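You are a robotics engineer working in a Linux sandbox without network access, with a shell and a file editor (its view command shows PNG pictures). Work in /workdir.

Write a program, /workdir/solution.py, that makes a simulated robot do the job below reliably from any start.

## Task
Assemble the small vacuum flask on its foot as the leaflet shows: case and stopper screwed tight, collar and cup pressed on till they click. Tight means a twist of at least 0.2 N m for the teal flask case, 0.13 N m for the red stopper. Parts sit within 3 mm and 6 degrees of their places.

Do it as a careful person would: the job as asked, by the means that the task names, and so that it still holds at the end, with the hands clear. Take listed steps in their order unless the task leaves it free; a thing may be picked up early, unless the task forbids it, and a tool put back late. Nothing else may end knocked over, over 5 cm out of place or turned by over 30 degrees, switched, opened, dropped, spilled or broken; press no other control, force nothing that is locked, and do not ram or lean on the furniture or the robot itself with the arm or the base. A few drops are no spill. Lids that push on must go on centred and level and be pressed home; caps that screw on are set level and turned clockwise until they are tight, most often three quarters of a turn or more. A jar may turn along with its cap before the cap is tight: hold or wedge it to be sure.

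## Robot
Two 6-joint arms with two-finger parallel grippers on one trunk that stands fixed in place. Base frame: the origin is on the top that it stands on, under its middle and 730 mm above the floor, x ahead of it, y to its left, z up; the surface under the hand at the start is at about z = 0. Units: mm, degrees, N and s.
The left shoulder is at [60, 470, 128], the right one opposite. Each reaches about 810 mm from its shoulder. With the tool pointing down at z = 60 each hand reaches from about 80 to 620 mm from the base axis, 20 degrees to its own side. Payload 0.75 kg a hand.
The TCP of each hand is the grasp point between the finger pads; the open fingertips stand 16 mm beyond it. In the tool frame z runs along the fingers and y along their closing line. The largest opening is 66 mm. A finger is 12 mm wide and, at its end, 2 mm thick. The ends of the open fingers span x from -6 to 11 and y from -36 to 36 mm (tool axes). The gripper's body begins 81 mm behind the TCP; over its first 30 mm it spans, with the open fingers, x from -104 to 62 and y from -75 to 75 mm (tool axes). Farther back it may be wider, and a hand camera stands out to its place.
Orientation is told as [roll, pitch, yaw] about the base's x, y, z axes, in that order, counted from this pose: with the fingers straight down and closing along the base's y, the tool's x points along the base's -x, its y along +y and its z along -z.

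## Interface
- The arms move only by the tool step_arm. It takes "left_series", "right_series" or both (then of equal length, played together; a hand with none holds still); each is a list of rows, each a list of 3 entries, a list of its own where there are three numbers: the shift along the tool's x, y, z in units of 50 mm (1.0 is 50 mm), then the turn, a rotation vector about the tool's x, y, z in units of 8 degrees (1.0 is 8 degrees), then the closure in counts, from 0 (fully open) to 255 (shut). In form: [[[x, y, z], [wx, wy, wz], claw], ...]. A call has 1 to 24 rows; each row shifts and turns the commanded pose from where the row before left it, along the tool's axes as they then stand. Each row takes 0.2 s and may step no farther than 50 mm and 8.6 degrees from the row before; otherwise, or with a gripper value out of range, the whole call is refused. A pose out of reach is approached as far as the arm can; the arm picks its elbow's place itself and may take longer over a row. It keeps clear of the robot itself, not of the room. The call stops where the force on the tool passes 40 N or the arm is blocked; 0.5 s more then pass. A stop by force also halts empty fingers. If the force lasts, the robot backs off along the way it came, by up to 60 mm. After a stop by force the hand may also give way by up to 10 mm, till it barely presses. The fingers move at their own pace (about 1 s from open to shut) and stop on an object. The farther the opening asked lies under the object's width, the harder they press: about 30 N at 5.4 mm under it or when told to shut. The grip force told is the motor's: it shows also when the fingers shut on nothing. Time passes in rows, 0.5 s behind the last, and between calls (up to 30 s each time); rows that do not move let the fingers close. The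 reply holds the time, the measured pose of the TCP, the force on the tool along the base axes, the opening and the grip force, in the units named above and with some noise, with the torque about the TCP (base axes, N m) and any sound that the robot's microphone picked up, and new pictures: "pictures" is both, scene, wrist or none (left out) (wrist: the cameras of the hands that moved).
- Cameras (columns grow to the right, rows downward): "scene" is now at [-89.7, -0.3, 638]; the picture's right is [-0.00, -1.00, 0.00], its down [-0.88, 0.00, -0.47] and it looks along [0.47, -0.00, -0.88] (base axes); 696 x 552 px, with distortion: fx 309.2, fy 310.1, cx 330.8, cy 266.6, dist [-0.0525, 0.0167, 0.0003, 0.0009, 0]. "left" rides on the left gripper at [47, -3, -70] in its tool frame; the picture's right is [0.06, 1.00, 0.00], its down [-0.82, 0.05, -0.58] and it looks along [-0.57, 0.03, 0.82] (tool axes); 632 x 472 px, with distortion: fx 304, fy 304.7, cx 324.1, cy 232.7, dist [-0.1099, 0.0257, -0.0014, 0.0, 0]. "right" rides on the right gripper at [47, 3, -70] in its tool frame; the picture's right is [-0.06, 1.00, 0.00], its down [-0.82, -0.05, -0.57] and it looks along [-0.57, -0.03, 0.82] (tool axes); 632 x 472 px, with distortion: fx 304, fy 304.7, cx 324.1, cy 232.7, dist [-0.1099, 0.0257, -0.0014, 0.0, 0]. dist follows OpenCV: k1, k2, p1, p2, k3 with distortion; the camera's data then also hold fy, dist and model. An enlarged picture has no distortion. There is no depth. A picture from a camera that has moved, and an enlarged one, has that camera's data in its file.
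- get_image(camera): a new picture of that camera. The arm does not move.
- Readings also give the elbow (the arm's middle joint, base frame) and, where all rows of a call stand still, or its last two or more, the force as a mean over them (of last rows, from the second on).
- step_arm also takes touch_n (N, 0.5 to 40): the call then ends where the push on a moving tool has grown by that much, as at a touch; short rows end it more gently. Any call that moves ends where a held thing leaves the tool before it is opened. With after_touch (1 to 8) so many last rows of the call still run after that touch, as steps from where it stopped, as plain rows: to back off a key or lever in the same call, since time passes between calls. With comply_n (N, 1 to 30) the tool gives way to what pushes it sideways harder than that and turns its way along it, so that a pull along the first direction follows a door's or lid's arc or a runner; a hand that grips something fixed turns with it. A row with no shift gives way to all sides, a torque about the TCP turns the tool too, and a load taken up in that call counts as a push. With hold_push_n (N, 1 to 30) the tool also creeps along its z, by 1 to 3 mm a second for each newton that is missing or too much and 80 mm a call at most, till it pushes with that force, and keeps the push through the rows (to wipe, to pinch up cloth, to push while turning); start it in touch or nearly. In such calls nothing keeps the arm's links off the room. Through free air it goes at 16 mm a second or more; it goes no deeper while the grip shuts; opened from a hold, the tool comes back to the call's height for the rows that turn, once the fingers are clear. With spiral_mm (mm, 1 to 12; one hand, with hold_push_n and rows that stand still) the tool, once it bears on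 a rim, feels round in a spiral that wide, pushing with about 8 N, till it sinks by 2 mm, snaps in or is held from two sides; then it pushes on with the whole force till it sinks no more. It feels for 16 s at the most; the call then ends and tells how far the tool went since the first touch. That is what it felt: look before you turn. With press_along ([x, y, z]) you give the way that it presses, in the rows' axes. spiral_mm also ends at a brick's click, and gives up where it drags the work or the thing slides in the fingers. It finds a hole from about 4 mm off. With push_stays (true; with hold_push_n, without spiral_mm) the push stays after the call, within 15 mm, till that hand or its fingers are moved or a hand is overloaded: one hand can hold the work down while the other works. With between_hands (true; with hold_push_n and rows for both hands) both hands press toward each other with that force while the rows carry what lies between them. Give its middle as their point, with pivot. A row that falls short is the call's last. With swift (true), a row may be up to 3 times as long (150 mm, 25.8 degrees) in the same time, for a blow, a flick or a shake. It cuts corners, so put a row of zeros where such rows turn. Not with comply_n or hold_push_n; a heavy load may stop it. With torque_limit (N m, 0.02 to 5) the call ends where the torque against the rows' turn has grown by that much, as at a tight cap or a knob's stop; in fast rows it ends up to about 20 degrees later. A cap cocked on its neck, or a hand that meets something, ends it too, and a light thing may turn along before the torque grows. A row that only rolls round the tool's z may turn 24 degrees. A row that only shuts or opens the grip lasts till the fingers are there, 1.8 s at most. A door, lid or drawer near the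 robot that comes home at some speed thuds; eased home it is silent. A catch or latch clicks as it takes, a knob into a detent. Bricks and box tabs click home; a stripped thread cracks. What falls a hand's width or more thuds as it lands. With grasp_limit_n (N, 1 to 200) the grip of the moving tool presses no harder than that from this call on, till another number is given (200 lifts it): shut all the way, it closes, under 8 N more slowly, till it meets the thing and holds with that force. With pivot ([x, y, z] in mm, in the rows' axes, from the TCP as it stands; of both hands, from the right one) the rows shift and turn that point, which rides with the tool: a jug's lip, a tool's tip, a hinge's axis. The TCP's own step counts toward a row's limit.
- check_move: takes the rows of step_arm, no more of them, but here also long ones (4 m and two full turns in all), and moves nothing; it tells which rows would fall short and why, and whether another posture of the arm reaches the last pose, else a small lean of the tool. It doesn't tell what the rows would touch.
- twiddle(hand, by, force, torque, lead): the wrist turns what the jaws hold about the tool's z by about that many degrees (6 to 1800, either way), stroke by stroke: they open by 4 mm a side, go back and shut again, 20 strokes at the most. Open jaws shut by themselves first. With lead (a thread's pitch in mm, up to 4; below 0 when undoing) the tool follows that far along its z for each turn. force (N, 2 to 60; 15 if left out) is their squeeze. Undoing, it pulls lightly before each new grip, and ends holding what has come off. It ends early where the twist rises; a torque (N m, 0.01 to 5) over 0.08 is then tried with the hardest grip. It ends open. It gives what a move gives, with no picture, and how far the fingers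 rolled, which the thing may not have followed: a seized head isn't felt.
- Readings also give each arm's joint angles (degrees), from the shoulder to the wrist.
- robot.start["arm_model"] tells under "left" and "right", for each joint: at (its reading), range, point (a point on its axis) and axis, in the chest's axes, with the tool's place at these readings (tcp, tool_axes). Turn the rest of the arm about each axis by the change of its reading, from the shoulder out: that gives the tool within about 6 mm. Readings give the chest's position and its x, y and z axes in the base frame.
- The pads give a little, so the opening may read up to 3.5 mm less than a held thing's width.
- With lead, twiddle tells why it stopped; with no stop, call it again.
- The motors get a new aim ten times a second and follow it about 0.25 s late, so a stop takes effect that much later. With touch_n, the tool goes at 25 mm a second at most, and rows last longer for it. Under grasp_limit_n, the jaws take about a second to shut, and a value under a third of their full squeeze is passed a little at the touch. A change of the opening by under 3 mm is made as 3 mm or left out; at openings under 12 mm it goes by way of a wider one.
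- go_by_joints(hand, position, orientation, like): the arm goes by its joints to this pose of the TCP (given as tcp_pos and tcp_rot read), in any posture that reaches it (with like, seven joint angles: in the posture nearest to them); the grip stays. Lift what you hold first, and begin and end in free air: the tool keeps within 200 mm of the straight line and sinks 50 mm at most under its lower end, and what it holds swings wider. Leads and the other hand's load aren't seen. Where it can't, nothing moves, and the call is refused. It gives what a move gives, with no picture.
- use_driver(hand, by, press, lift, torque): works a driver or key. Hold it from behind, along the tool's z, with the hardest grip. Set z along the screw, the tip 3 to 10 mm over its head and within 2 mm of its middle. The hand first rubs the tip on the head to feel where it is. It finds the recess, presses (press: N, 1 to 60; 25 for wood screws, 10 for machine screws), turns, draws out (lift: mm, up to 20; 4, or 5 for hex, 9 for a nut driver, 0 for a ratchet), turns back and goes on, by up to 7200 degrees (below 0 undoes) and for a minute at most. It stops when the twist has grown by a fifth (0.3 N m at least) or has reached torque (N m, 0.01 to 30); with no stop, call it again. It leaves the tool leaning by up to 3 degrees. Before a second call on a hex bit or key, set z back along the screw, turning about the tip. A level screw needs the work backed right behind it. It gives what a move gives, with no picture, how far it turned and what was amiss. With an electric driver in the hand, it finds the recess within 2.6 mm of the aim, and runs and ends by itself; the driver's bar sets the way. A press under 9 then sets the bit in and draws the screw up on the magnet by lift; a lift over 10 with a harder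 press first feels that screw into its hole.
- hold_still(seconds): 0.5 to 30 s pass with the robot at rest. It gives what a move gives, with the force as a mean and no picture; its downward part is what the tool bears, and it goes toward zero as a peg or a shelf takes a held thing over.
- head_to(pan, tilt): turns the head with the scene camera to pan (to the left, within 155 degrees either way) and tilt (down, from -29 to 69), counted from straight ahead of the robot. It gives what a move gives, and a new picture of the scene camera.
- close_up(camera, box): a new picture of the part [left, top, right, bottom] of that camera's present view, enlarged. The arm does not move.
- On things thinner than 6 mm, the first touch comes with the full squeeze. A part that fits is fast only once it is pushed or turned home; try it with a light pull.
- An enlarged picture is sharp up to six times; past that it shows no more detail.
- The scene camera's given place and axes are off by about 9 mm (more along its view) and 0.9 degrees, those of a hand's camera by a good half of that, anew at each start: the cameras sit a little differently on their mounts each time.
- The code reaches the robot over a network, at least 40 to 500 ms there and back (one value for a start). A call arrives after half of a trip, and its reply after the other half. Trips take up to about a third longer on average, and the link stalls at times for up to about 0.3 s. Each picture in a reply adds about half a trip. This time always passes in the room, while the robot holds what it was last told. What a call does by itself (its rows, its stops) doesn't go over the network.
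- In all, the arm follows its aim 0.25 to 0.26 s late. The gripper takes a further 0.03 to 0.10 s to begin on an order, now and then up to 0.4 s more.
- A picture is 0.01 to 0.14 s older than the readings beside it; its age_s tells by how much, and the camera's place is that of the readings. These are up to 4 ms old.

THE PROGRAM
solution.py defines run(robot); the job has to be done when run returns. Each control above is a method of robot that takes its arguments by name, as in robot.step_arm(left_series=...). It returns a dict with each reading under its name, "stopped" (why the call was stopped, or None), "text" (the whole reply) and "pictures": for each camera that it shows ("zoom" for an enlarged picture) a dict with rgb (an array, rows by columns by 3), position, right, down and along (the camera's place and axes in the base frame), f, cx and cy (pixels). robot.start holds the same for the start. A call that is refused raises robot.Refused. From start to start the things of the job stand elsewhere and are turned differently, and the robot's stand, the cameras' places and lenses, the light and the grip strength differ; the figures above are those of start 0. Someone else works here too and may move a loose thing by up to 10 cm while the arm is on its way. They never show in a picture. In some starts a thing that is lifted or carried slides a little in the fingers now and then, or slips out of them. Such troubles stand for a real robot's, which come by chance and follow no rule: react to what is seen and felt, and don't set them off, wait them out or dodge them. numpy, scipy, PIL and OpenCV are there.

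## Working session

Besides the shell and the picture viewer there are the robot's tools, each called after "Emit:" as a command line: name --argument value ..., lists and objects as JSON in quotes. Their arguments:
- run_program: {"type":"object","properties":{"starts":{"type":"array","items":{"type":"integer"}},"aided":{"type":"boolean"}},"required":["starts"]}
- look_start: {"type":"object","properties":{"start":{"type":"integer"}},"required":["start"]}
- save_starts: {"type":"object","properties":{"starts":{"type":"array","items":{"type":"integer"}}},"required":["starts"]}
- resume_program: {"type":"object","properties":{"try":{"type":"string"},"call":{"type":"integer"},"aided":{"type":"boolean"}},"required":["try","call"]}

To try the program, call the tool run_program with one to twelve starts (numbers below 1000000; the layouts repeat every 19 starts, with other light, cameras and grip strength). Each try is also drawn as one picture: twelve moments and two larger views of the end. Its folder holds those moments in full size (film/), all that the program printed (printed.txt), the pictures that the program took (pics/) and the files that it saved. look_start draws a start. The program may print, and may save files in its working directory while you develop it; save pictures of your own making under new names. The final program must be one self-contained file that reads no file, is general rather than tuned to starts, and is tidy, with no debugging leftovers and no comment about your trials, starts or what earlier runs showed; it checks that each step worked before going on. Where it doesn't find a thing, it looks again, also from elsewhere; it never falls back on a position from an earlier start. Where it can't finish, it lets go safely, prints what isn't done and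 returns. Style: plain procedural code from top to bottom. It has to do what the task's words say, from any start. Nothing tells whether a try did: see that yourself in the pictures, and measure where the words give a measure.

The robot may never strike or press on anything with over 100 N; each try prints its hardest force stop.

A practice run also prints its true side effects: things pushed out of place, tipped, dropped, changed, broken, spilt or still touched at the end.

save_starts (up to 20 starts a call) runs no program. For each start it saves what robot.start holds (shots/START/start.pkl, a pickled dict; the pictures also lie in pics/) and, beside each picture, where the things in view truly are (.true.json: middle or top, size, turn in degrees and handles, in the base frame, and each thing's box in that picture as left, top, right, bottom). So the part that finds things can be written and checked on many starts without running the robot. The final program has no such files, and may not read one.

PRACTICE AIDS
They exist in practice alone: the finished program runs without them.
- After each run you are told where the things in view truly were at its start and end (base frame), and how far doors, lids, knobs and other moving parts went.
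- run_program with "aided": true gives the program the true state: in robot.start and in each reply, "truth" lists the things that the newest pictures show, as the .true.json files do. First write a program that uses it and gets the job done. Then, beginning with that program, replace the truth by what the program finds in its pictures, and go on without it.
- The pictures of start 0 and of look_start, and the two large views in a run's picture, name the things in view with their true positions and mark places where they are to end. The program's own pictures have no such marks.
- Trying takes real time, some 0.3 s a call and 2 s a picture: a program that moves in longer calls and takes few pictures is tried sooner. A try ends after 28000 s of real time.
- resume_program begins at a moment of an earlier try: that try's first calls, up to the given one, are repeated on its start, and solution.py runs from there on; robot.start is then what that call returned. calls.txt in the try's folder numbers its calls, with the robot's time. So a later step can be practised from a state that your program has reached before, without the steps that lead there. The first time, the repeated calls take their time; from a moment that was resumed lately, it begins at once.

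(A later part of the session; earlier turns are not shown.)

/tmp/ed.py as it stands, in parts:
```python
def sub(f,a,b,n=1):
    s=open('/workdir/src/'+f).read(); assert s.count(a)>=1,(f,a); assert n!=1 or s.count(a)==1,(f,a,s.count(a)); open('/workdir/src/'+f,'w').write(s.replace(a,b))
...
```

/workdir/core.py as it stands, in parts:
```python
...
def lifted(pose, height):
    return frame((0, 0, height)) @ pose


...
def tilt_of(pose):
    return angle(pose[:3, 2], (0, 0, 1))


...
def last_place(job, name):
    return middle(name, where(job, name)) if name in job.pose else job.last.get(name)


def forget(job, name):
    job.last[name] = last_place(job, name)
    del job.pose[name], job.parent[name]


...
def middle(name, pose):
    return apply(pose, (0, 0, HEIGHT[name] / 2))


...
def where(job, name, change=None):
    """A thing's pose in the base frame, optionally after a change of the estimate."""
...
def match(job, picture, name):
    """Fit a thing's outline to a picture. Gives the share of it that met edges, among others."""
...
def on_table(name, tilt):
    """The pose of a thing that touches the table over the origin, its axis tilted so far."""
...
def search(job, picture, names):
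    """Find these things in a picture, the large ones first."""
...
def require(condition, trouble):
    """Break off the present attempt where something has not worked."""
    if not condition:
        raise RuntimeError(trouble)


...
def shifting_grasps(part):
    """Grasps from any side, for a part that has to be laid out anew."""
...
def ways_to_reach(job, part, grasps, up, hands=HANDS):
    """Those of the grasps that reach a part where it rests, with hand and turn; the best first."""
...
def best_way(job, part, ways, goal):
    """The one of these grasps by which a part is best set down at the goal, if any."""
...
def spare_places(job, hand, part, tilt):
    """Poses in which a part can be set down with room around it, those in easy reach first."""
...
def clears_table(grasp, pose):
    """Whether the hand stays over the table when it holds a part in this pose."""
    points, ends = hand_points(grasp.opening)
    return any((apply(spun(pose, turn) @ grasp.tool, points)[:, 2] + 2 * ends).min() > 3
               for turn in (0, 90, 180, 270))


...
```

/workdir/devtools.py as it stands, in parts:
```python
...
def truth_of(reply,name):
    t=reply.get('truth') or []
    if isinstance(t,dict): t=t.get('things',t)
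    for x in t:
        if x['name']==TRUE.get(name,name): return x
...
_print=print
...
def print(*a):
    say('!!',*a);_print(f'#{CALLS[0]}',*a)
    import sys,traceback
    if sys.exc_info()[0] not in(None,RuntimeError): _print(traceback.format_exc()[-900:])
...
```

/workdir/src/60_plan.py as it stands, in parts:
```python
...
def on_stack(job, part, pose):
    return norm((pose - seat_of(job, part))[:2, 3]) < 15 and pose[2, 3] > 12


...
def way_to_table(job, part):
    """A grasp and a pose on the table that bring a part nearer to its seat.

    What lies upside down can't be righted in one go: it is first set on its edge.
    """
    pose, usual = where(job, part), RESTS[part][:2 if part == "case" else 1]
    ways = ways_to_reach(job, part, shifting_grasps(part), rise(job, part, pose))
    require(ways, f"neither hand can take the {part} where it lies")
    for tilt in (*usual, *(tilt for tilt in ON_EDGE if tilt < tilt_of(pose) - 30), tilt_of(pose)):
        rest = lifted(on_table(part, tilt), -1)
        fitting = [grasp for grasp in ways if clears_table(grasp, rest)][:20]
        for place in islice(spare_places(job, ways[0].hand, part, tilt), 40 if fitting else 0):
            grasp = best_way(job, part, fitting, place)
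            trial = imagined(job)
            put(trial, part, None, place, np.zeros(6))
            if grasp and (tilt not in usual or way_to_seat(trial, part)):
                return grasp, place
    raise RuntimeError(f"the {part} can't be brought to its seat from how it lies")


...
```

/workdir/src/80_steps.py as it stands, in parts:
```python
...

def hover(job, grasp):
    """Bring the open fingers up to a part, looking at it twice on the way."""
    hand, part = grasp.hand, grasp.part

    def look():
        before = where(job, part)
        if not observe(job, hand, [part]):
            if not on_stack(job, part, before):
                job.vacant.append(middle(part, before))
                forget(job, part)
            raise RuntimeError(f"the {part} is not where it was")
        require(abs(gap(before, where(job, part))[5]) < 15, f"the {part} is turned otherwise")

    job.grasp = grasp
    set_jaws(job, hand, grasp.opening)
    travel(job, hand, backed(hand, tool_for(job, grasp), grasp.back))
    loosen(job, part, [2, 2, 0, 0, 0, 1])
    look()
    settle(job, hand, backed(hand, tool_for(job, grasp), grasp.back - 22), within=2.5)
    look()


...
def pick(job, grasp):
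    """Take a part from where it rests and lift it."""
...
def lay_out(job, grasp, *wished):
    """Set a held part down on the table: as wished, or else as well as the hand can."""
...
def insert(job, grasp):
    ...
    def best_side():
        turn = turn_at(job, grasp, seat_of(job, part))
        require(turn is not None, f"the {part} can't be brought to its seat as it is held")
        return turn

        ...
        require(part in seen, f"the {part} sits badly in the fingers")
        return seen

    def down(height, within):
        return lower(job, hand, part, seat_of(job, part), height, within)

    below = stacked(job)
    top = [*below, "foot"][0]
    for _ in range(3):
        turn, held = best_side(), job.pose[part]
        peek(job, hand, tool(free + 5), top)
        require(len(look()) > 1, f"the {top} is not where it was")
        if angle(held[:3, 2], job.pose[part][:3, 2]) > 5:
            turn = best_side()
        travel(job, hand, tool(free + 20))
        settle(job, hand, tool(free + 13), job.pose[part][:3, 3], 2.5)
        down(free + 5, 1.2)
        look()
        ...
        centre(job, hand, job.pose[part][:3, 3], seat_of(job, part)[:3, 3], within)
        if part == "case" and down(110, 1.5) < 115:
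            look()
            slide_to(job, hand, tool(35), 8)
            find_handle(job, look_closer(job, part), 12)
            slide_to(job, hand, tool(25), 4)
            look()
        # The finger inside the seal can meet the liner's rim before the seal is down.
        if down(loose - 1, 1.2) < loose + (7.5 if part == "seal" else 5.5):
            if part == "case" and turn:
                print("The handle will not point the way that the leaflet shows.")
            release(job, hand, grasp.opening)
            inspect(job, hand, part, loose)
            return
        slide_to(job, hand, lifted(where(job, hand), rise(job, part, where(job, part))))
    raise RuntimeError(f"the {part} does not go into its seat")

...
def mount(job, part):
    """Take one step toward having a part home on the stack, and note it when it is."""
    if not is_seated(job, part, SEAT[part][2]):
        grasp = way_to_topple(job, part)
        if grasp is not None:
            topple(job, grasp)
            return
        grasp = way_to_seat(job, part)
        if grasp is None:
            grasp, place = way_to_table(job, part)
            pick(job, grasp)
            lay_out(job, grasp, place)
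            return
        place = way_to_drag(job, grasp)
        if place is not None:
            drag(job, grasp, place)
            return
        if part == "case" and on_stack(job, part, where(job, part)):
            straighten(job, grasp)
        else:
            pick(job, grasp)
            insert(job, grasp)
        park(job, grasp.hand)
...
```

```bash
cd /workdir && d=$(ls -d runs/0* | tail -1); cut -c1-210 $d/dev.txt | sed -E 's/ +/ /g' | head -90
```

```text
> mount seal
> way_to_topple seal
< way_to_topple None cpu 0.0
> way_to_seat seal
< way_to_seat part=seal tilt=30 width=9 opening=27 back=42.5 cost=1.3 hand=left turn=220 cpu 2.4
> pick
 #294 550.9s step_arm l {'left_series': 2} at [250.5 469.8 283.6] F [1.1, 0.1, -0.2] open 27.0 grip 0.1 
 #295 556.3s step_arm l {'left_series': 22} at [286.3 241.7 59.6] F [0.9, -0.1, 0.9] open 27.0 grip 0.0 
 001@296 left seal share 0.68 n 283 surprise 1.0 step [ 1.51 1.68 -0.04 0.02 -0.06 -0.02] sd [2.53 2.22 0.73] est-true [-5.29 0.07 -0.54] tilt 0.1/0
 #297 559.2s step_arm l {'left_series': 3} at [277.8 236.6 40.2] F [0.3, -0.1, 1.1] open 27.0 grip 0.1 
 002@298 left seal share 0.64 n 235 surprise 1.3 step [-0.04 0.21 0.29 -0.01 -0.06 0. ] sd [0.53 0.32 0.49] est-true [-5.73 0.17 -0.21] tilt 0.1/0
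 #299 562.0s step_arm l {'left_series': 2} at [271. 227.8 26.3] F [0.6, -1.0, 1.6] open 27.0 grip 0.0 
 #300 563.1s step_arm l {'left_series': 1} at [267.2 230.3 24. ] F [3.0, -1.9, -1.4] open 27.0 grip 0.1 
 #301 564.2s step_arm l {'left_series': 1} at [267.6 231.3 24.5] F [-0.2, 0.0, -2.6] open 27.0 grip 0.0 
 #302 565.5s step_arm l {'left_series': 1} at [269.7 229.8 26.9] F [-1.1, 0.6, -1.1] open 27.0 grip 0.1 
 #303 566.6s step_arm l {'left_series': 1} at [270.8 229.3 27. ] F [-1.5, 0.1, 0.9] open 27.0 grip 0.0 
 #304 567.7s step_arm l {'left_series': 1} at [270.8 229. 26.9] F [0.0, 0.0, 0.9] open 27.0 grip 0.1 
 #305 568.8s step_arm l {'left_series': 1} at [268.7 230.1 27.1] F [-0.3, -0.5, 0.5] open 27.0 grip 0.0 
 #306 569.9s step_arm l {'left_series': 1} at [268.4 230.5 23.8] F [-0.1, 0.5, 0.9] open 27.0 grip 0.0 
 #307 571.0s step_arm l {'left_series': 1} at [269.1 230.2 22.2] F [0.2, 0.7, 1.1] open 27.0 grip 0.1 
 #308 572.1s step_arm l {'left_series': 1} at [269.3 230. 20.3] F [-0.1, -0.8, 1.7] open 27.0 grip 0.0 
 CLOSE seal left [ 0.2 0.1 -1.2] calls 10
 #309 574.8s step_arm l {'left_series': 2, 'grasp_limit_n': 10} at [269. 229.3 19.2] F [3.2, 0.7, 8.1] open 10.3 grip 8.1 
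 003@310 left seal share 0.90 n 148 surprise 1.9 step [ 1.79 0.51 0.3 0.28 -0.02 -0.5 ] sd [0.64 0.58 0.55] est-true [-5.73 1.23 -0.19] tilt 0.3/0
 #311 578.7s step_arm l {'left_series': 4} at [267.3 230.5 50.6] F [-1.6, -0.4, -2.2] open 8.7 grip 14.6 
 004@312 left seal share 0.85 n 131 surprise 1.4 step [-0.45 0.26 0.38 1.72 3.86 -0.03] sd [1.6 1.43 1.7 ] est-true [-5.4 0.97 0.02] tilt 11.9/12
< pick None cpu 2.4
> insert
 #313 585.0s step_arm l {'left_series': 14} at seat+[ 0.1 -0.7 29.5] 0.3deg F [-2.3, 3.3, -0.9] open 8.4 grip 14.2 
 005@314 left seal share 0.82 n 128 surprise 0.9 step [-0.01 -0.03 -0.25 0.01 -0.12 -0.19] sd [0.97 0.69 1. ] est-true [-6.35 -0.69 1.99] tilt 0.5/0
 006@314 left foot share 0.94 n 32 surprise 1.7 step [-0.42 -0.3 -1.65 0.02 0.07 0.01] sd [1.02 0.99 0.64] est-true [-6.01 -1.4 -4.45] tilt 0.0/0
 007@314 left ring share 0.92 n 207 surprise 1.1 step [ 0.08 0.2 0.55 0.16 0.01 -0. ] sd [0.21 0.25 0.47] est-true [-5.69 -0.29 2.21] tilt 0.3/1
 008@314 left liner share 0.63 n 122 surprise 2.9 step [ 0.47 -0.51 -2.18 -0.06 -0.12 -0.04] sd [0.24 0.3 0.44] est-true [-5.89 -0.82 -0.55] tilt 0.1/0
 #315 588.6s step_arm l {'left_series': 1} at seat+[-0.1 -2.1 29.5] 0.3deg F [1.3, -3.8, 1.8] open 8.4 grip 14.4 
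 #316 589.7s step_arm l {'left_series': 1} at seat+[ 0.2 1.6 17.6] 0.7deg F [2.1, -3.8, 2.2] open 8.4 grip 14.4 
 #317 590.8s step_arm l {'left_series': 1} at seat+[ 0.6 0.2 19.1] 0.2deg F [-0.2, 0.3, -1.3] open 8.4 grip 14.5 
> lower left seal 13 1.2
 #318 591.9s step_arm l {'left_series': 1} at seat+[ 1. -0.7 18.5] 0.4deg F [1.5, -4.5, 0.7] open 8.4 grip 15.3 
 #319 593.0s step_arm l {'left_series': 1} at seat+[-0.5 1. 16. ] 0.2deg F [1.4, -2.9, 1.0] open 8.4 grip 14.7 
 #320 594.1s step_arm l {'left_series': 1} at seat+[-0.5 1.1 15.5] 0.2deg F [1.8, -3.2, 1.5] open 8.4 grip 14.8 
 #321 595.2s step_arm l {'left_series': 1} at seat+[ 0.6 -0.7 15. ] 0.4deg F [2.2, -4.7, 0.7] open 8.4 grip 14.5 
 #322 596.3s step_arm l {'left_series': 1} at seat+[ 0.4 -1. 13.3] 0.5deg F [1.6, -3.6, 1.1] open 8.4 grip 14.5 
< lower 13.348960101081389 cpu 0.0
 009@323 left seal share 0.83 n 129 surprise 0.4 step [-0.34 -0.31 -0.44 0.01 0.05 -0.01] sd [0.81 0.61 0.89] est-true [-6.42 -0.71 2.51] tilt 0.6/1
 010@323 left foot share 0.94 n 50 surprise 1.4 step [-0.11 -0.36 -1.1 -0.01 0.03 0.02] sd [0.22 0.26 0.37] est-true [-5.52 -1.56 -3.9 ] tilt 0.0/0
 011@323 left ring share 0.92 n 191 surprise 2.1 step [-0.04 -0.03 0.49 0.18 0.02 -0. ] sd [0.13 0.19 0.32] est-true [-5.7 -0.59 2.31] tilt 0.2/1
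 012@323 left liner share 0.82 n 76 surprise 1.4 step [ 0.23 -0.4 -0.8 -0.03 -0.06 -0.01] sd [0.19 0.24 0.37] est-true [-5.85 -0.79 0.54] tilt 0.1/0
> lower left seal 9.5 0.8
 #324 600.0s step_arm l {'left_series': 1} at seat+[ 0.4 -0.3 9.6] 0.6deg F [1.0, -3.4, 1.7] open 8.4 grip 14.8 
< lower 9.611819226433084 cpu 0.0
 #325 601.1s step_arm l {'left_series': 1} at seat+[0.2 0.3 9.1] 0.4deg F [0.3, -2.0, 0.3] open 8.4 grip 14.3 
> lower left seal -1 1.2
 #326 602.1s step_arm l {'left_series': 1} at seat+[ 0.6 -1. 7.4] 1.1deg F [1.9, -3.1, 6.3] open 8.4 grip 14.5 
 #327 603.2s step_arm l {'left_series': 1} at seat+[ 0.6 -1.4 7.1] 1.7deg F [0.6, -0.8, 7.5] open 8.4 grip 14.4 
 #328 604.3s step_arm l {'left_series': 1} at seat+[ 0.8 -1.5 7.2] 1.8deg F [1.6, -2.0, 6.7] open 8.4 grip 14.8 
< lower 7.154860381695727 cpu 0.0
 #329 605.5s go_by_joints l {} at seat+[ 0.7 -1.6 7.3] 1.8deg F [0.2, 1.4, 2.9] open 8.4 grip 14.7 
 #330 607.0s step_arm l {'left_series': 2} at [259. -25.1 192.9] F [-0.5, 0.2, -0.7] open 27.4 grip 0.0 
 #331 608.8s step_arm l {'left_series': 5} at [251.5 -7.2 232. ] F [-0.5, 0.2, -1.3] open 27.4 grip 0.0 
> inspect left seal 0
 013@332 left foot share 0.92 n 50 surprise 1.4 step [-0.29 -0.22 -1.04 0. 0.05 -0.01] sd [0.37 0.37 0.37] est-true [-5.76 -1.37 -3.85] tilt 0.0/0
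 014@332 left seal share 0.75 n 279 surprise 2.6 step [-0.52 -0.1 2.85 -0.21 -0.08 -0. ] sd [0.71 0.73 1.07] est-true [-6.35 -0.55 2.65] tilt 0.2/0
SEATED seal 0 True [-0.5 -0.5 2.2] 0.2 ([251.0, -22.0, 172.0], 0)
< inspect None cpu 0.3
< insert None cpu 3.3
 #333 615.2s step_arm l {'left_series': 19} at [251.6 472.4 278.7] F [1.6, 0.0, 2.1] open 27.4 grip 0.1 
< mount None cpu 8.2
> survey
< survey None cpu 0.4
```

```bash
cd /workdir && python3 - <<'E'
import glob,re
for d in sorted(glob.glob('runs/05[5-9]_*')+glob.glob('runs/06[0-2]_*')):
    try: L=open(d+'/dev.txt').read().split('\n')
    except: continue
    out=[]
    for i,l in enumerate(L):
        if l.startswith('< way_to_seat part=seal'): out.append('| t'+re.search(r'tilt=(-?\d+)',l).group(1))
        if re.match(r'> lower \w+ seal -1 ',l):
            j=next(k for k in range(i,len(L)) if L[k].startswith(('< lower','!!')))
            F=re.search(r'F \[[^\]]*, (-?[\d.]+)\]',L[j-1])
            out.append((L[j].split()[2][:4] if L[j].startswith('<') else 'X')+(f'(F{F.group(1)})' if F else ''))
        if l.startswith('SEATED seal'): out.append('S'+l.split()[3][0]+re.search(r'\[(.*?)\]',l).group(1).split()[-1])
    print(d[5:],*out)
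E
```

```text
055_start73 | t10 6.14(F9.1) ST1.7
055_start80 | t20 4.36(F10.6) ST1.6
055_start84 | t10 8.12(F11.9) 8.04(F9.9) 1.31(F13.7) ST1.
056_start55 | t10 7.10(F3.2) ST1.4
056_start71 | t10 5.44(F12.5) ST1.2
056_start75 | t10 6.96(F5.5) ST1.4
056_start78 | t20 8.34(F2.7) 4.57(F12.1) ST2.2
056_start83 | t10 7.29(F9.4) ST1.3
056_start95 | t-30 1.27(F10.5) ST1.3
057_start58 | t-20 6.56(F9.9) ST1.3
057_start60 | t10 1.63(F9.3) ST1.3
057_start62 | t20 | t30 4.39(F7.0) ST1.4
057_start66 | t30 3.12(F3.0) ST0.6
057_start67 | t30 3.88(F6.5) ST1.2
057_start68 | t20 5.11(F9.8) ST1.3
057_start69 | t10 5.87(F12.9) ST1.6
057_start70 | t20 4.79(F4.7) ST1.1
057_start82 | t10 6.08(F9.3) ST1.4
058_start72 | t10 5.78(F5.6) ST0.9
058_start74 | t10 6.61(F5.3) ST1.4
058_start77 | t-20 2.42(F9.7) ST1.1
058_start79 | t10 7.42(F7.3) ST1.7
058_start81 | t20 4.42(F4.5) ST0.9
058_start85 | t30 1.89(F5.2) ST1.
058_start86
058_start87 | t20 2.55(F13.6) ST1.4
058_start88 | t10 7.39(F11.5) ST1.3
058_start89 | t20 6.16(F3.3) ST1.5
059_start86 | t30 1.90(F10.0) ST1.3
059_start90 | t10 7.54(F9.9) 7.80(F11.9) 7.49(F9.4) ST1.8
060_start86 | t30 0.60(F8.8) ST1.
060_start90 | t10 4.74(F13.5) ST1.3
061_start100 | t20 3.34(F5.4) ST1.4
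061_start101 | t10 6.46(F11.2) ST1.2
061_start102 | t10 7.08(F5.2) ST1.2
061_start103 | t10 4.47(F11.1) ST1.2
061_start91 | t10 5.32(F5.9) ST1.1
061_start92 | t10 | t10 8.39(F11.3) 6.26(F9.7) ST2.
061_start93 | t10 6.75(F3.2) ST1.1
061_start94 | t10 5.22(F5.8) ST1.2
061_start96 | t-20 1.95(F10.3) ST1.1
061_start97 | t20 4.34(F10.2) ST1.5
061_start98 | t10 7.57(F7.6) 7.36(F7.3) ST1.7
061_start99 | t20 4.06(F13.0) ST1.5
062_start104 | t30 | t30 1.10(F3.8) ST0.9
062_start105 | t30 1.11(F10.6) ST0.9
062_start106 | t20 4.28(F11.3) ST1.2
062_start107 | t10 | t10 | t10
062_start108 | t20 3.34(F9.1) ST1.4
062_start109 | t10 5.72(F13.8) ST1.5
062_start110 | t10 5.56(F11.6) ST0.9
062_start111 | t10 5.57(F10.7) ST1.5
062_start112 | t10 7.03(F4.5) ST1.2
062_start113 | t10 3.20(F9.5) ST1.
062_start114 | t-30 1.84(F9.6) ST1.1
062_start115 | t-20 8.15(F9.5) 8.16(F8.2) 8.34(F4.5) | t10 8.33(F5.3) 8.24(F5.5) 9.68(F6.3) | t10 | t30 | t30 2.30(F8.9) ST1.5
```

```bash
cd /workdir && python3 - <<'E'
exec(open('/tmp/ed.py').read())
sub('80_steps.py','''    for _ in range(3):
        turn, held = best_side()''','''    for attempt in range(3):
        turn, held = best_side()''')
sub('80_steps.py','''loose + (7.5 if part == "seal" else 5.5):''','''loose + (7.5 + attempt if part == "seal" else 5.5):''')
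E
cat > dev/t3.py <<'E'
def on_edge(job,part,tilts=(90,)):
    pose=where(job,part)
    ways=ways_to_reach(job,part,shifting_grasps(part),35)
    for tilt in tilts:
        rest=lifted(on_table(part,tilt),-1)
        fitting=[g for g in ways if clears_table(g,rest)][:20]
        for place in islice(spare_places(job,ways[0].hand,part,tilt),40 if fitting else 0):
            g=best_way(job,part,fitting,place)
            if g:
                pick(job,g);lay_out(job,g,place);return True
    _print('no way on edge',part)
_mount=mount;UPSET=set()
def mount(job,part):
    t=truth_of(job.reply,part);_print(CALLS[0],part,'est',middle(part,where(job,part)).round(),round(tilt_of(where(job,part))),t and (t['centre'],t['tilt']))
    if part=='seal': raise SystemExit
    if part in('cushion','ring') and part not in UPSET:
        UPSET.add(part)
        if on_edge(job,part,(90,80,75,70)): return
    _mount(job,part)
_run=run
def run(robot):
    try: _run(robot)
    except SystemExit: pass
E
./build.sh devtools.py dev/t3.py
```

```text
(no output)
```

Emit:
run_program --starts '[100,101,102,103]' --aided true

```text
start 100: the program ran to its end; ended at 464 s after 249 calls; force stops 0; side effects: none; picture: runs/069_start100/film.png
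truly, at the start (base frame, mm): black liner cushion middle [256.0, 46.0, 10.0], turned 38.0 degrees; silvered glass liner middle [442.0, -144.0, 24.0], turned -32.0 degrees; orange shoulder ring middle [193.0, -39.0, 7.0], turned 72.0 degrees; white mouth seal middle [465.0, 63.0, 6.0], turned 116.0 degrees; teal flask case middle [387.0, -471.0, 24.0], turned 74.0 degrees; cream pouring collar middle [156.0, -300.0, 11.0], turned -68.0 degrees; red stopper middle [399.0, -2.0, 15.0], turned -15.0 degrees; cream cup middle [322.0, -206.0, 29.0], turned 7.0 degrees; flask foot middle [300.0, -70.0, 16.0], turned -90.0 degrees; flask leaflet middle [623.0, -55.0, 133.0], turned -90.0 degrees
truly, at the end (base frame, mm): black liner cushion middle [300.0, -69.0, 27.0], turned 13.0 degrees; silvered glass liner middle [301.0, -69.0, 99.0], turned -132.0 degrees; orange shoulder ring middle [301.0, -68.0, 152.0], turned 49.0 degrees; white mouth seal middle [465.0, 63.0, 6.0], turned 116.0 degrees; teal flask case middle [387.0, -471.0, 24.0], turned 74.0 degrees; cream pouring collar middle [156.0, -300.0, 11.0], turned -68.0 degrees; red stopper middle [399.0, -2.0, 15.0], turned -15.0 degrees; cream cup middle [322.0, -205.0, 29.0], turned 7.0 degrees; burnt flower die middle [270.0, 540.0, 16.0], turned -90.0 degrees; silver foil guide middle [310.0, 720.0, 40.0], turned -90.0 degrees; new flower die middle [310.0, 720.0, 32.0], turned -90.0 degrees; black die frame middle [310.0, 720.0, 29.0], turned -90.0 degrees
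48 cushion est [255.  46.   9.] 0 ([256.0, 46.0, 10.0], 0)
#52 Trouble: the cushion is not where it was.
58 cushion est [279. 117.  10.] 0 ([280.0, 117.0, 10.0], 0)
93 liner est [ 440. -147.   23.] 90 ([442.0, -144.0, 24.0], 90)
136 ring est [192. -39.   6.] 0 ([193.0, -39.0, 7.0], 0)
174 ring est [ 296. -261.    7.] 180 ([299.0, -260.0, 7.0], 180)
208 ring est [ 300. -321.    6.] 0 ([303.0, -320.0, 7.0], 0)
249 seal est [466.  63.   6.] 0 ([465.0, 63.0, 6.0], 0)

start 101: the program ran to its end; ended at 372 s after 224 calls; force stops 0; side effects: none; picture: runs/069_start101/film.png
truly, at the start (base frame, mm): black liner cushion middle [161.0, 31.0, 10.0], turned -119.0 degrees; silvered glass liner middle [383.0, 282.0, 24.0], turned -74.0 degrees; orange shoulder ring middle [449.0, 80.0, 7.0], turned 98.0 degrees; white mouth seal middle [209.0, 133.0, 6.0], turned -146.0 degrees; teal flask case middle [443.0, -162.0, 24.0], turned -166.0 degrees; cream pouring collar middle [129.0, 101.0, 11.0], turned -7.0 degrees; red stopper middle [192.0, -141.0, 15.0], turned 27.0 degrees; cream cup middle [212.0, -241.0, 29.0], turned -19.0 degrees; flask foot middle [300.0, 30.0, 16.0], turned -90.0 degrees; flask leaflet middle [624.0, 30.0, 133.0], turned -90.0 degrees
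truly, at the end (base frame, mm): black liner cushion middle [299.0, 29.0, 27.0], turned -74.0 degrees; silvered glass liner middle [299.0, 29.0, 99.0], turned -28.0 degrees; orange shoulder ring middle [300.0, 29.0, 152.0], turned -174.0 degrees; white mouth seal middle [209.0, 133.0, 6.0], turned -146.0 degrees; teal flask case middle [443.0, -162.0, 24.0], turned -166.0 degrees; cream pouring collar middle [129.0, 101.0, 11.0], turned -7.0 degrees; red stopper middle [192.0, -141.0, 15.0], turned 27.0 degrees; cream cup middle [212.0, -241.0, 29.0], turned -19.0 degrees; burnt flower die middle [270.0, 640.0, 16.0], turned -90.0 degrees; silver foil guide middle [310.0, 820.0, 40.0], turned -90.0 degrees; new flower die middle [310.0, 820.0, 32.0], turned -90.0 degrees; black die frame middle [310.0, 820.0, 29.0], turned -90.0 degrees
46 cushion est [154.  32.  10.] 0 ([161.0, 31.0, 10.0], 0)
#50 Trouble: the cushion is not where it was.
56 cushion est [94. 19. 10.] 0 ([101.0, 18.0, 10.0], 0)
94 liner est [378. 282.  23.] 90 ([383.0, 282.0, 24.0], 90)
133 ring est [443.  78.   6.] 0 ([449.0, 80.0, 7.0], 0)
167 ring est [277. 241.  26.] 90 ([282.0, 241.0, 25.0], 90)
183 ring est [248. 241.   7.] 0 ([252.0, 241.0, 7.0], 0)
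224 seal est [203. 133.   6.] 0 ([209.0, 133.0, 6.0], 0)

start 102: the program ran to its end; ended at 444 s after 282 calls; force stops 0; side effects: none; picture: runs/069_start102/film.png
truly, at the start (base frame, mm): black liner cushion middle [165.0, -90.0, 10.0], turned -92.0 degrees; silvered glass liner middle [230.0, 159.0, 24.0], turned 121.0 degrees; orange shoulder ring middle [362.0, 373.0, 7.0], turned -160.0 degrees; white mouth seal middle [413.0, 268.0, 6.0], turned -89.0 degrees; teal flask case middle [350.0, -78.0, 24.0], turned 111.0 degrees; cream pouring collar middle [446.0, 68.0, 11.0], turned 93.0 degrees; red stopper middle [194.0, -257.0, 15.0], turned -67.0 degrees; cream cup middle [310.0, -170.0, 29.0], turned 175.0 degrees; flask foot middle [300.0, 30.0, 16.0], turned -90.0 degrees; flask leaflet middle [607.0, -6.0, 133.0], turned -85.0 degrees
truly, at the end (base frame, mm): black liner cushion middle [301.0, 29.0, 27.0], turned -144.0 degrees; silvered glass liner middle [301.0, 30.0, 99.0], turned -30.0 degrees; orange shoulder ring middle [301.0, 29.0, 152.0], turned 126.0 degrees; white mouth seal middle [413.0, 268.0, 6.0], turned -89.0 degrees; teal flask case middle [350.0, -78.0, 24.0], turned 111.0 degrees; cream pouring collar middle [446.0, 68.0, 11.0], turned 93.0 degrees; red stopper middle [194.0, -257.0, 15.0], turned -67.0 degrees; cream cup middle [310.0, -170.0, 29.0], turned 175.0 degrees; burnt flower die middle [270.0, 640.0, 16.0], turned -90.0 degrees; silver foil guide middle [310.0, 820.0, 40.0], turned -90.0 degrees; new flower die middle [310.0, 820.0, 32.0], turned -90.0 degrees; black die frame middle [310.0, 820.0, 29.0], turned -90.0 degrees
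44 cushion est [164. -92.  10.] 0 ([165.0, -90.0, 10.0], 0)
75 cushion est [ 281. -277.   20.] 90 ([283.0, -275.0, 19.0], 90)
91 cushion est [ 254. -277.   10.] 0 ([256.0, -275.0, 10.0], 0)
130 liner est [231. 158.  23.] 90 ([230.0, 159.0, 24.0], 90)
172 ring est [363. 371.   6.] 0 ([362.0, 373.0, 7.0], 0)
206 ring est [281. 239.  26.] 90 ([281.0, 240.0, 26.0], 90)
223 ring est [252. 241.   6.] 0 ([252.0, 243.0, 7.0], 0)
282 seal est [414. 266.   6.] 0 ([413.0, 268.0, 6.0], 0)

start 103: the program ran to its end; ended at 459 s after 278 calls; force stops 0; side effects: none; picture: runs/069_start103/film.png
truly, at the start (base frame, mm): black liner cushion middle [238.0, -204.0, 10.0], turned 153.0 degrees; silvered glass liner middle [474.0, -205.0, 24.0], turned -136.0 degrees; orange shoulder ring middle [309.0, 161.0, 7.0], turned 65.0 degrees; white mouth seal middle [195.0, -89.0, 6.0], turned 118.0 degrees; teal flask case middle [472.0, 68.0, 24.0], turned 167.0 degrees; cream pouring collar middle [291.0, -309.0, 11.0], turned 167.0 degrees; red stopper middle [337.0, -171.0, 15.0], turned -171.0 degrees; cream cup middle [457.0, -96.0, 29.0], turned -90.0 degrees; flask foot middle [300.0, -70.0, 16.0], turned -90.0 degrees; flask leaflet middle [627.0, -62.0, 133.0], turned -91.0 degrees
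truly, at the end (base frame, mm): black liner cushion middle [300.0, -70.0, 27.0], turned 15.0 degrees; silvered glass liner middle [301.0, -71.0, 99.0], turned -152.0 degrees; orange shoulder ring middle [301.0, -71.0, 152.0], turned -96.0 degrees; white mouth seal middle [195.0, -89.0, 6.0], turned 118.0 degrees; teal flask case middle [472.0, 68.0, 24.0], turned 167.0 degrees; cream pouring collar middle [291.0, -309.0, 11.0], turned 167.0 degrees; red stopper middle [337.0, -171.0, 15.0], turned -171.0 degrees; cream cup middle [457.0, -96.0, 29.0], turned -90.0 degrees; burnt flower die middle [270.0, 540.0, 16.0], turned -90.0 degrees; silver foil guide middle [310.0, 720.0, 40.0], turned -90.0 degrees; new flower die middle [310.0, 720.0, 32.0], turned -90.0 degrees; black die frame middle [310.0, 720.0, 29.0], turned -90.0 degrees
49 cushion est [ 231. -208.   10.] 0 ([238.0, -204.0, 10.0], 0)
78 cushion est [ 238. -248.   20.] 90 ([245.0, -245.0, 19.0], 90)
95 cushion est [ 210. -248.   10.] 0 ([217.0, -245.0, 10.0], 0)
135 liner est [ 466. -209.   23.] 90 ([474.0, -205.0, 24.0], 90)
183 ring est [305. 158.   6.] 0 ([309.0, 161.0, 7.0], 0)
213 ring est [282. 239.  26.] 90 ([286.0, 242.0, 26.0], 90)
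229 ring est [255. 240.   7.] 0 ([259.0, 242.0, 7.0], 0)
278 seal est [188. -91.   5.] 0 ([195.0, -89.0, 6.0], 0)
```

```bash
cd /workdir && python3 - <<'E'
exec(open('/tmp/ed.py').read())
sub('80_steps.py','''def hover(job, grasp):
''','''def disbelieve(job, part):
    """Have a loose part searched for anew, with less credit for where it seemed to be."""
    if not on_stack(job, part, where(job, part)):
        job.vacant.append(last_place(job, part))
        forget(job, part)


def hover(job, grasp):
''')
sub('80_steps.py','''            if not on_stack(job, part, before):
                job.vacant.append(middle(part, before))
                forget(job, part)
''','''            disbelieve(job, part)
''')
sub('80_steps.py','''            grasp, place = way_to_table(job, part)
            pick(job, grasp)
''','''            grasp, place = way_to_table(job, part)
            if grasp is None:
                disbelieve(job, part)
                raise RuntimeError(f"the {part} can't be brought to its seat from how it lies")
            pick(job, grasp)
''')
sub('60_plan.py','''    require(ways, f"neither hand can take the {part} where it lies")
''','')
sub('60_plan.py','''        for place in islice(spare_places(job, ways[0].hand, part, tilt), 40 if fitting else 0):
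''','''        if not fitting:
            continue
        for place in islice(spare_places(job, ways[0].hand, part, tilt), 40):
''')
sub('60_plan.py','''    raise RuntimeError(f"the {part} can't be brought to its seat from how it lies")
''','''    return None, None
''')
sub('60_plan.py','that bring a part nearer to its seat.','that bring a part nearer to its seat, if any.')
E
grep -n "def way_to_table" -A24 src/60_plan.py; awk 'length>100' src/*.py; ./build.sh devtools.py; rm -rf /tmp/src_069; cp -r src /tmp/src_069; cat /tmp/s.sh; df -h /workdir | tail -1
```

```text
337:def way_to_table(job, part):
338-    """A grasp and a pose on the table that bring a part nearer to its seat, if any.
339-
340-    What lies upside down can't be righted in one go: it is first set on its edge.
341-    """
342-    pose, usual = where(job, part), RESTS[part][:2 if part == "case" else 1]
343-    ways = ways_to_reach(job, part, shifting_grasps(part), rise(job, part, pose))
344-    for tilt in (*usual, *(tilt for tilt in ON_EDGE if tilt < tilt_of(pose) - 30), tilt_of(pose)):
345-        rest = lifted(on_table(part, tilt), -1)
346-        fitting = [grasp for grasp in ways if clears_table(grasp, rest)][:20]
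347-        if not fitting:
348-            continue
349-        for place in islice(spare_places(job, ways[0].hand, part, tilt), 40):
350-            grasp = best_way(job, part, fitting, place)
351-            trial = imagined(job)
352-            put(trial, part, None, place, np.zeros(6))
353-            if grasp and (tilt not in usual or way_to_seat(trial, part)):
354-                return grasp, place
355-    return None, None
356-
357-
358-def from_above(job, part, depth, opening, tilts):
359-    """A grasp down a part's axis, with the fingertips this far below its top."""
360-    grasps = [new_grasp(part, (-PAD[0], 0, HEIGHT[part] - depth), tilt, 0, opening=opening, back=45,
361-                        cost=abs(tilt) / max(tilts)) for tilt in tilts]
#!/bin/sh
# summary of runs
for d in /workdir/runs/$1_start*; do echo "== $d"; grep "TURN True\|heard\|SEATED\|!!\|LOST\|REFUSED" $d/dev.txt | sed "s/step_arm //; s/  */ /g; s/'press_along': \[[^]]*\]//; s/'\(left\|right\)_series': //; s/^SEATED/S/; s/ helper.*\(\[('stopper\)/ \1/; s/, ('foot.*//" | cut -c1-${2:-150}; done
/dev/vda        252G   22G   60G  27% /
```

Emit:
run_program --starts '[116,117,118,119,120,121,122,123,124,125,126,127]'

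```text
start 116: the program ran to its end; ended at 1042 s after 637 calls; force stops 0; side effects: none; picture: runs/070_start116/film.png
truly, at the start (base frame, mm): black liner cushion middle [62.0, 321.0, 10.0], turned 40.0 degrees; silvered glass liner middle [9.0, 139.0, 24.0], turned -155.0 degrees; orange shoulder ring middle [241.0, 352.0, 7.0], turned 143.0 degrees; white mouth seal middle [378.0, 136.0, 6.0], turned -18.0 degrees; teal flask case middle [299.0, -254.0, 24.0], turned 91.0 degrees; cream pouring collar middle [310.0, 26.0, 11.0], turned -71.0 degrees; red stopper middle [225.0, -119.0, 15.0], turned 145.0 degrees; cream cup middle [48.0, -263.0, 29.0], turned 99.0 degrees; flask foot middle [200.0, 30.0, 16.0], turned -90.0 degrees; flask leaflet middle [524.0, 30.0, 133.0], turned -90.0 degrees; burnt flower die middle [170.0, 640.0, 16.0], turned -90.0 degrees
truly, at the end (base frame, mm): teal flask case middle [200.0, 42.0, 105.0], turned -90.0 degrees; cream cup middle [200.0, 30.0, 194.0], turned 22.0 degrees; burnt flower die middle [170.0, 640.0, 16.0], turned -90.0 degrees; black die frame middle [210.0, 820.0, 29.0], turned -90.0 degrees
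#637 The flask is assembled.

start 117: the program ran to its end; ended at 1074 s after 620 calls; force stops 0; side effects: none; picture: runs/070_start117/film.png
truly, at the start (base frame, mm): black liner cushion middle [441.0, 0.0, 10.0], turned 153.0 degrees; silvered glass liner middle [157.0, 26.0, 24.0], turned 130.0 degrees; orange shoulder ring middle [323.0, 281.0, 7.0], turned -17.0 degrees; white mouth seal middle [294.0, 174.0, 6.0], turned -106.0 degrees; teal flask case middle [326.0, -214.0, 24.0], turned -159.0 degrees; cream pouring collar middle [200.0, 219.0, 11.0], turned 97.0 degrees; red stopper middle [448.0, -101.0, 15.0], turned -56.0 degrees; cream cup middle [174.0, -213.0, 29.0], turned 31.0 degrees; flask foot middle [300.0, 30.0, 16.0], turned -90.0 degrees; flask leaflet middle [595.0, -4.0, 133.0], turned -90.0 degrees
truly, at the end (base frame, mm): teal flask case middle [300.0, 42.0, 105.0], turned -90.0 degrees; cream cup middle [300.0, 30.0, 194.0], turned -47.0 degrees; burnt flower die middle [270.0, 640.0, 16.0], turned -90.0 degrees; silver foil guide middle [310.0, 820.0, 40.0], turned -90.0 degrees; new flower die middle [310.0, 820.0, 32.0], turned -90.0 degrees; black die frame middle [310.0, 820.0, 29.0], turned -90.0 degrees
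#620 The flask is assembled.

start 118: the program ran to its end; ended at 1018 s after 604 calls; force stops 0; side effects: none; picture: runs/070_start118/film.png
truly, at the start (base frame, mm): black liner cushion middle [241.0, -145.0, 10.0], turned 88.0 degrees; silvered glass liner middle [391.0, 288.0, 24.0], turned -127.0 degrees; orange shoulder ring middle [281.0, -32.0, 7.0], turned -81.0 degrees; white mouth seal middle [201.0, 391.0, 6.0], turned -88.0 degrees; teal flask case middle [107.0, -135.0, 24.0], turned -36.0 degrees; cream pouring collar middle [360.0, -44.0, 11.0], turned 59.0 degrees; red stopper middle [414.0, 73.0, 15.0], turned -51.0 degrees; cream cup middle [335.0, -280.0, 29.0], turned 68.0 degrees; flask foot middle [250.0, 80.0, 16.0], turned -90.0 degrees; flask leaflet middle [574.0, 80.0, 133.0], turned -90.0 degrees
truly, at the end (base frame, mm): teal flask case middle [250.0, 92.0, 105.0], turned -89.0 degrees; cream cup middle [250.0, 80.0, 194.0], turned 43.0 degrees; burnt flower die middle [220.0, 690.0, 16.0], turned -90.0 degrees
#604 The flask is assembled.

start 119: the program ran to its end; ended at 1133 s after 748 calls; force stops 0; side effects: none; picture: runs/070_start119/film.png
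truly, at the start (base frame, mm): black liner cushion middle [256.0, 46.0, 10.0], turned 38.0 degrees; silvered glass liner middle [442.0, -145.0, 24.0], turned -32.0 degrees; orange shoulder ring middle [193.0, -39.0, 7.0], turned 72.0 degrees; white mouth seal middle [465.0, 63.0, 6.0], turned 116.0 degrees; teal flask case middle [387.0, -471.0, 24.0], turned 74.0 degrees; cream pouring collar middle [155.0, -300.0, 11.0], turned -68.0 degrees; red stopper middle [399.0, -2.0, 15.0], turned -15.0 degrees; cream cup middle [322.0, -206.0, 29.0], turned 7.0 degrees; flask foot middle [300.0, -70.0, 16.0], turned -90.0 degrees; flask leaflet middle [623.0, -55.0, 133.0], turned -90.0 degrees
truly, at the end (base frame, mm): teal flask case middle [300.0, -58.0, 105.0], turned -91.0 degrees; cream pouring collar middle [300.0, -70.0, 193.0], turned 72.0 degrees; red stopper middle [300.0, -70.0, 203.0], turned -52.0 degrees; cream cup middle [300.0, -70.0, 195.0], turned 15.0 degrees; burnt flower die middle [270.0, 540.0, 16.0], turned -90.0 degrees; silver foil guide middle [310.0, 720.0, 40.0], turned -90.0 degrees; new flower die middle [310.0, 720.0, 32.0], turned -90.0 degrees; black die frame middle [310.0, 720.0, 29.0], turned -90.0 degrees
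#198 Trouble: the seal can't be brought to its seat as it is held.
#390 Trouble: the collar slipped out of the fingers.
#747 The flask is assembled.

start 120: the program ran to its end; ended at 1197 s after 660 calls; force stops 0; side effects: none; picture: runs/070_start120/film.png
truly, at the start (base frame, mm): black liner cushion middle [161.0, 31.0, 10.0], turned -119.0 degrees; silvered glass liner middle [383.0, 282.0, 24.0], turned -74.0 degrees; orange shoulder ring middle [449.0, 80.0, 7.0], turned 98.0 degrees; white mouth seal middle [209.0, 133.0, 6.0], turned -146.0 degrees; teal flask case middle [443.0, -162.0, 24.0], turned -166.0 degrees; cream pouring collar middle [129.0, 101.0, 11.0], turned -7.0 degrees; red stopper middle [192.0, -141.0, 15.0], turned 27.0 degrees; cream cup middle [212.0, -241.0, 29.0], turned -19.0 degrees; flask foot middle [300.0, 30.0, 16.0], turned -90.0 degrees; flask leaflet middle [624.0, 30.0, 133.0], turned -90.0 degrees
truly, at the end (base frame, mm): teal flask case middle [299.0, 42.0, 105.0], turned -88.0 degrees; cream cup middle [300.0, 30.0, 194.0], turned -150.0 degrees; burnt flower die middle [270.0, 640.0, 16.0], turned -90.0 degrees; silver foil guide middle [310.0, 820.0, 40.0], turned -90.0 degrees; new flower die middle [310.0, 820.0, 32.0], turned -90.0 degrees; black die frame middle [310.0, 820.0, 29.0], turned -90.0 degrees
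#535 Trouble: the cup slipped out of the fingers.
#660 The flask is assembled.

start 121: the program ran to its end; ended at 1045 s after 648 calls; force stops 0; side effects: none; picture: runs/070_start121/film.png
truly, at the start (base frame, mm): black liner cushion middle [165.0, -90.0, 10.0], turned -92.0 degrees; silvered glass liner middle [230.0, 159.0, 24.0], turned 121.0 degrees; orange shoulder ring middle [362.0, 373.0, 7.0], turned -160.0 degrees; white mouth seal middle [413.0, 268.0, 6.0], turned -89.0 degrees; teal flask case middle [350.0, -78.0, 24.0], turned 111.0 degrees; cream pouring collar middle [446.0, 68.0, 11.0], turned 93.0 degrees; red stopper middle [194.0, -257.0, 15.0], turned -67.0 degrees; cream cup middle [310.0, -170.0, 29.0], turned 175.0 degrees; flask foot middle [300.0, 30.0, 16.0], turned -90.0 degrees; flask leaflet middle [607.0, -6.0, 133.0], turned -85.0 degrees
truly, at the end (base frame, mm): teal flask case middle [299.0, 42.0, 105.0], turned -86.0 degrees; cream cup middle [300.0, 30.0, 194.0], turned -173.0 degrees; burnt flower die middle [270.0, 640.0, 16.0], turned -90.0 degrees; silver foil guide middle [310.0, 820.0, 40.0], turned -90.0 degrees; black die frame middle [310.0, 820.0, 29.0], turned -90.0 degrees
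#236 Trouble: the case can't be brought to its seat as it is held.
#648 The flask is assembled.

start 122: the program ran to its end; ended at 1112 s after 735 calls; force stops 0; side effects: none; picture: runs/070_start122/film.png
truly, at the start (base frame, mm): black liner cushion middle [237.0, -204.0, 10.0], turned 153.0 degrees; silvered glass liner middle [474.0, -205.0, 24.0], turned -136.0 degrees; orange shoulder ring middle [309.0, 160.0, 7.0], turned 65.0 degrees; white mouth seal middle [195.0, -89.0, 6.0], turned 118.0 degrees; teal flask case middle [472.0, 68.0, 24.0], turned 167.0 degrees; cream pouring collar middle [291.0, -309.0, 11.0], turned 167.0 degrees; red stopper middle [337.0, -171.0, 15.0], turned -171.0 degrees; cream cup middle [457.0, -96.0, 29.0], turned -90.0 degrees; flask foot middle [300.0, -70.0, 16.0], turned -90.0 degrees; flask leaflet middle [627.0, -62.0, 133.0], turned -91.0 degrees
truly, at the end (base frame, mm): teal flask case middle [299.0, -58.0, 105.0], turned -87.0 degrees; cream pouring collar middle [300.0, -70.0, 193.0], turned 153.0 degrees; red stopper middle [300.0, -70.0, 203.0], turned 107.0 degrees; cream cup middle [300.0, -70.0, 194.0], turned -60.0 degrees; burnt flower die middle [270.0, 540.0, 16.0], turned -90.0 degrees; silver foil guide middle [310.0, 720.0, 40.0], turned -90.0 degrees; black die frame middle [310.0, 720.0, 29.0], turned -90.0 degrees
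#105 Trouble: the liner is not where it was.
#735 The flask is assembled.

start 123: the program ran to its end; ended at 1269 s after 817 calls; force stops 0; side effects: none; picture: runs/070_start123/film.png
truly, at the start (base frame, mm): black liner cushion middle [133.0, -94.0, 10.0], turned -51.0 degrees; silvered glass liner middle [393.0, -210.0, 24.0], turned 30.0 degrees; orange shoulder ring middle [149.0, 198.0, 7.0], turned -176.0 degrees; white mouth seal middle [431.0, 142.0, 6.0], turned 178.0 degrees; teal flask case middle [394.0, 15.0, 24.0], turned -27.0 degrees; cream pouring collar middle [181.0, -249.0, 11.0], turned 40.0 degrees; red stopper middle [194.0, -385.0, 15.0], turned -162.0 degrees; cream cup middle [361.0, -395.0, 29.0], turned -35.0 degrees; flask foot middle [250.0, -120.0, 16.0], turned -90.0 degrees; flask leaflet middle [574.0, -120.0, 133.0], turned -90.0 degrees
truly, at the end (base frame, mm): teal flask case middle [250.0, -108.0, 105.0], turned -92.0 degrees; cream pouring collar middle [250.0, -120.0, 193.0], turned -74.0 degrees; red stopper middle [250.0, -120.0, 203.0], turned 54.0 degrees; cream cup middle [250.0, -120.0, 194.0], turned 13.0 degrees; burnt flower die middle [220.0, 490.0, 16.0], turned -90.0 degrees; silver foil guide middle [260.0, 670.0, 40.0], turned -90.0 degrees; new flower die middle [260.0, 670.0, 32.0], turned -90.0 degrees; black die frame middle [260.0, 670.0, 29.0], turned -90.0 degrees; foil head leaflet middle [573.0, 670.0, 133.0], turned -90.0 degrees; flask foot middle [250.0, -120.0, 16.0], turned -91.0 degrees
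#91 Trouble: the liner is not where it was.
#112 Trouble: the liner slipped out of the fingers.
#130 Trouble: the fingers missed the liner.
#146 Trouble: the fingers missed the liner.
#191 Trouble: the liner is not where it was.
#200 Trouble: the liner is not where it was.
#275 Trouble: the ring slipped out of the fingers.
#395 Trouble: the case slipped out of the fingers.
#742 Trouble: the cup slipped out of the fingers.
#817 The flask is assembled.

start 124: the program ran to its end; ended at 945 s after 582 calls; force stops 0; side effects: none; picture: runs/070_start124/film.png
truly, at the start (base frame, mm): black liner cushion middle [395.0, -142.0, 10.0], turned -42.0 degrees; silvered glass liner middle [215.0, 184.0, 24.0], turned 86.0 degrees; orange shoulder ring middle [384.0, 121.0, 7.0], turned -108.0 degrees; white mouth seal middle [122.0, -61.0, 6.0], turned -114.0 degrees; teal flask case middle [210.0, -276.0, 24.0], turned 112.0 degrees; cream pouring collar middle [373.0, -230.0, 11.0], turned 108.0 degrees; red stopper middle [118.0, -142.0, 15.0], turned 114.0 degrees; cream cup middle [362.0, -53.0, 29.0], turned -139.0 degrees; flask foot middle [250.0, -70.0, 16.0], turned -90.0 degrees; flask leaflet middle [562.0, -112.0, 133.0], turned -90.0 degrees
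truly, at the end (base frame, mm): teal flask case middle [251.0, -58.0, 105.0], turned -92.0 degrees; cream pouring collar middle [250.0, -70.0, 193.0], turned 73.0 degrees; red stopper middle [250.0, -70.0, 203.0], turned -12.0 degrees; cream cup middle [250.0, -69.0, 195.0], turned 167.0 degrees; burnt flower die middle [220.0, 540.0, 16.0], turned -90.0 degrees; silver foil guide middle [260.0, 720.0, 40.0], turned -90.0 degrees; new flower die middle [260.0, 720.0, 32.0], turned -90.0 degrees; black die frame middle [260.0, 720.0, 29.0], turned -90.0 degrees; foil head leaflet middle [573.0, 720.0, 133.0], turned -90.0 degrees
#582 The flask is assembled.

start 125: the program ran to its end; ended at 1031 s after 607 calls; force stops 0; side effects: none; picture: runs/070_start125/film.png
truly, at the start (base frame, mm): black liner cushion middle [438.0, 195.0, 10.0], turned -3.0 degrees; silvered glass liner middle [301.0, 190.0, 24.0], turned -32.0 degrees; orange shoulder ring middle [190.0, 195.0, 7.0], turned 155.0 degrees; white mouth seal middle [411.0, -57.0, 6.0], turned -137.0 degrees; teal flask case middle [391.0, -193.0, 24.0], turned -180.0 degrees; cream pouring collar middle [428.0, 66.0, 11.0], turned 49.0 degrees; red stopper middle [261.0, -100.0, 15.0], turned -53.0 degrees; cream cup middle [139.0, 43.0, 29.0], turned -112.0 degrees; flask foot middle [300.0, 30.0, 16.0], turned -90.0 degrees; flask leaflet middle [624.0, 30.0, 133.0], turned -90.0 degrees
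truly, at the end (base frame, mm): teal flask case middle [300.0, 42.0, 105.0], turned -89.0 degrees; cream cup middle [300.0, 30.0, 194.0], turned -47.0 degrees; burnt flower die middle [270.0, 640.0, 16.0], turned -90.0 degrees; silver foil guide middle [310.0, 820.0, 40.0], turned -90.0 degrees; black die frame middle [310.0, 820.0, 29.0], turned -90.0 degrees
#607 The flask is assembled.

start 126: the program ran to its end; ended at 1163 s after 615 calls; force stops 0; side effects: none; picture: runs/070_start126/film.png
truly, at the start (base frame, mm): black liner cushion middle [137.0, 228.0, 10.0], turned 5.0 degrees; silvered glass liner middle [347.0, -49.0, 24.0], turned -83.0 degrees; orange shoulder ring middle [217.0, 306.0, 7.0], turned -24.0 degrees; white mouth seal middle [355.0, 207.0, 6.0], turned 86.0 degrees; teal flask case middle [145.0, -93.0, 24.0], turned 49.0 degrees; cream pouring collar middle [94.0, 124.0, 11.0], turned 23.0 degrees; red stopper middle [260.0, -287.0, 15.0], turned 125.0 degrees; cream cup middle [121.0, -232.0, 29.0], turned -12.0 degrees; flask leaflet middle [524.0, 30.0, 133.0], turned -90.0 degrees; flask foot middle [200.0, 30.0, 16.0], turned -90.0 degrees
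truly, at the end (base frame, mm): teal flask case middle [200.0, 42.0, 105.0], turned -91.0 degrees; cream cup middle [200.0, 30.0, 194.0], turned -70.0 degrees; burnt flower die middle [170.0, 640.0, 16.0], turned -90.0 degrees
#615 The flask is assembled.

start 127: the program ran to its end; ended at 1056 s after 628 calls; force stops 0; side effects: none; picture: runs/070_start127/film.png
truly, at the start (base frame, mm): black liner cushion middle [201.0, 39.0, 10.0], turned -145.0 degrees; silvered glass liner middle [240.0, 175.0, 24.0], turned 40.0 degrees; orange shoulder ring middle [442.0, 157.0, 7.0], turned 101.0 degrees; white mouth seal middle [251.0, 305.0, 6.0], turned -87.0 degrees; teal flask case middle [391.0, -18.0, 25.0], turned -19.0 degrees; cream pouring collar middle [229.0, -116.0, 11.0], turned 6.0 degrees; red stopper middle [331.0, -137.0, 15.0], turned -84.0 degrees; cream cup middle [298.0, -249.0, 29.0], turned -23.0 degrees; flask foot middle [300.0, -20.0, 16.0], turned -90.0 degrees; flask leaflet middle [607.0, -92.0, 133.0], turned -95.0 degrees
truly, at the end (base frame, mm): teal flask case middle [299.0, -8.0, 105.0], turned -86.0 degrees; cream pouring collar middle [300.0, -20.0, 193.0], turned -67.0 degrees; red stopper middle [300.0, -20.0, 203.0], turned -95.0 degrees; cream cup middle [300.0, -20.0, 194.0], turned 5.0 degrees; burnt flower die middle [270.0, 590.0, 16.0], turned -90.0 degrees; silver foil guide middle [310.0, 770.0, 40.0], turned -90.0 degrees; new flower die middle [310.0, 770.0, 32.0], turned -90.0 degrees; black die frame middle [310.0, 770.0, 29.0], turned -90.0 degrees
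#628 The flask is assembled.
```

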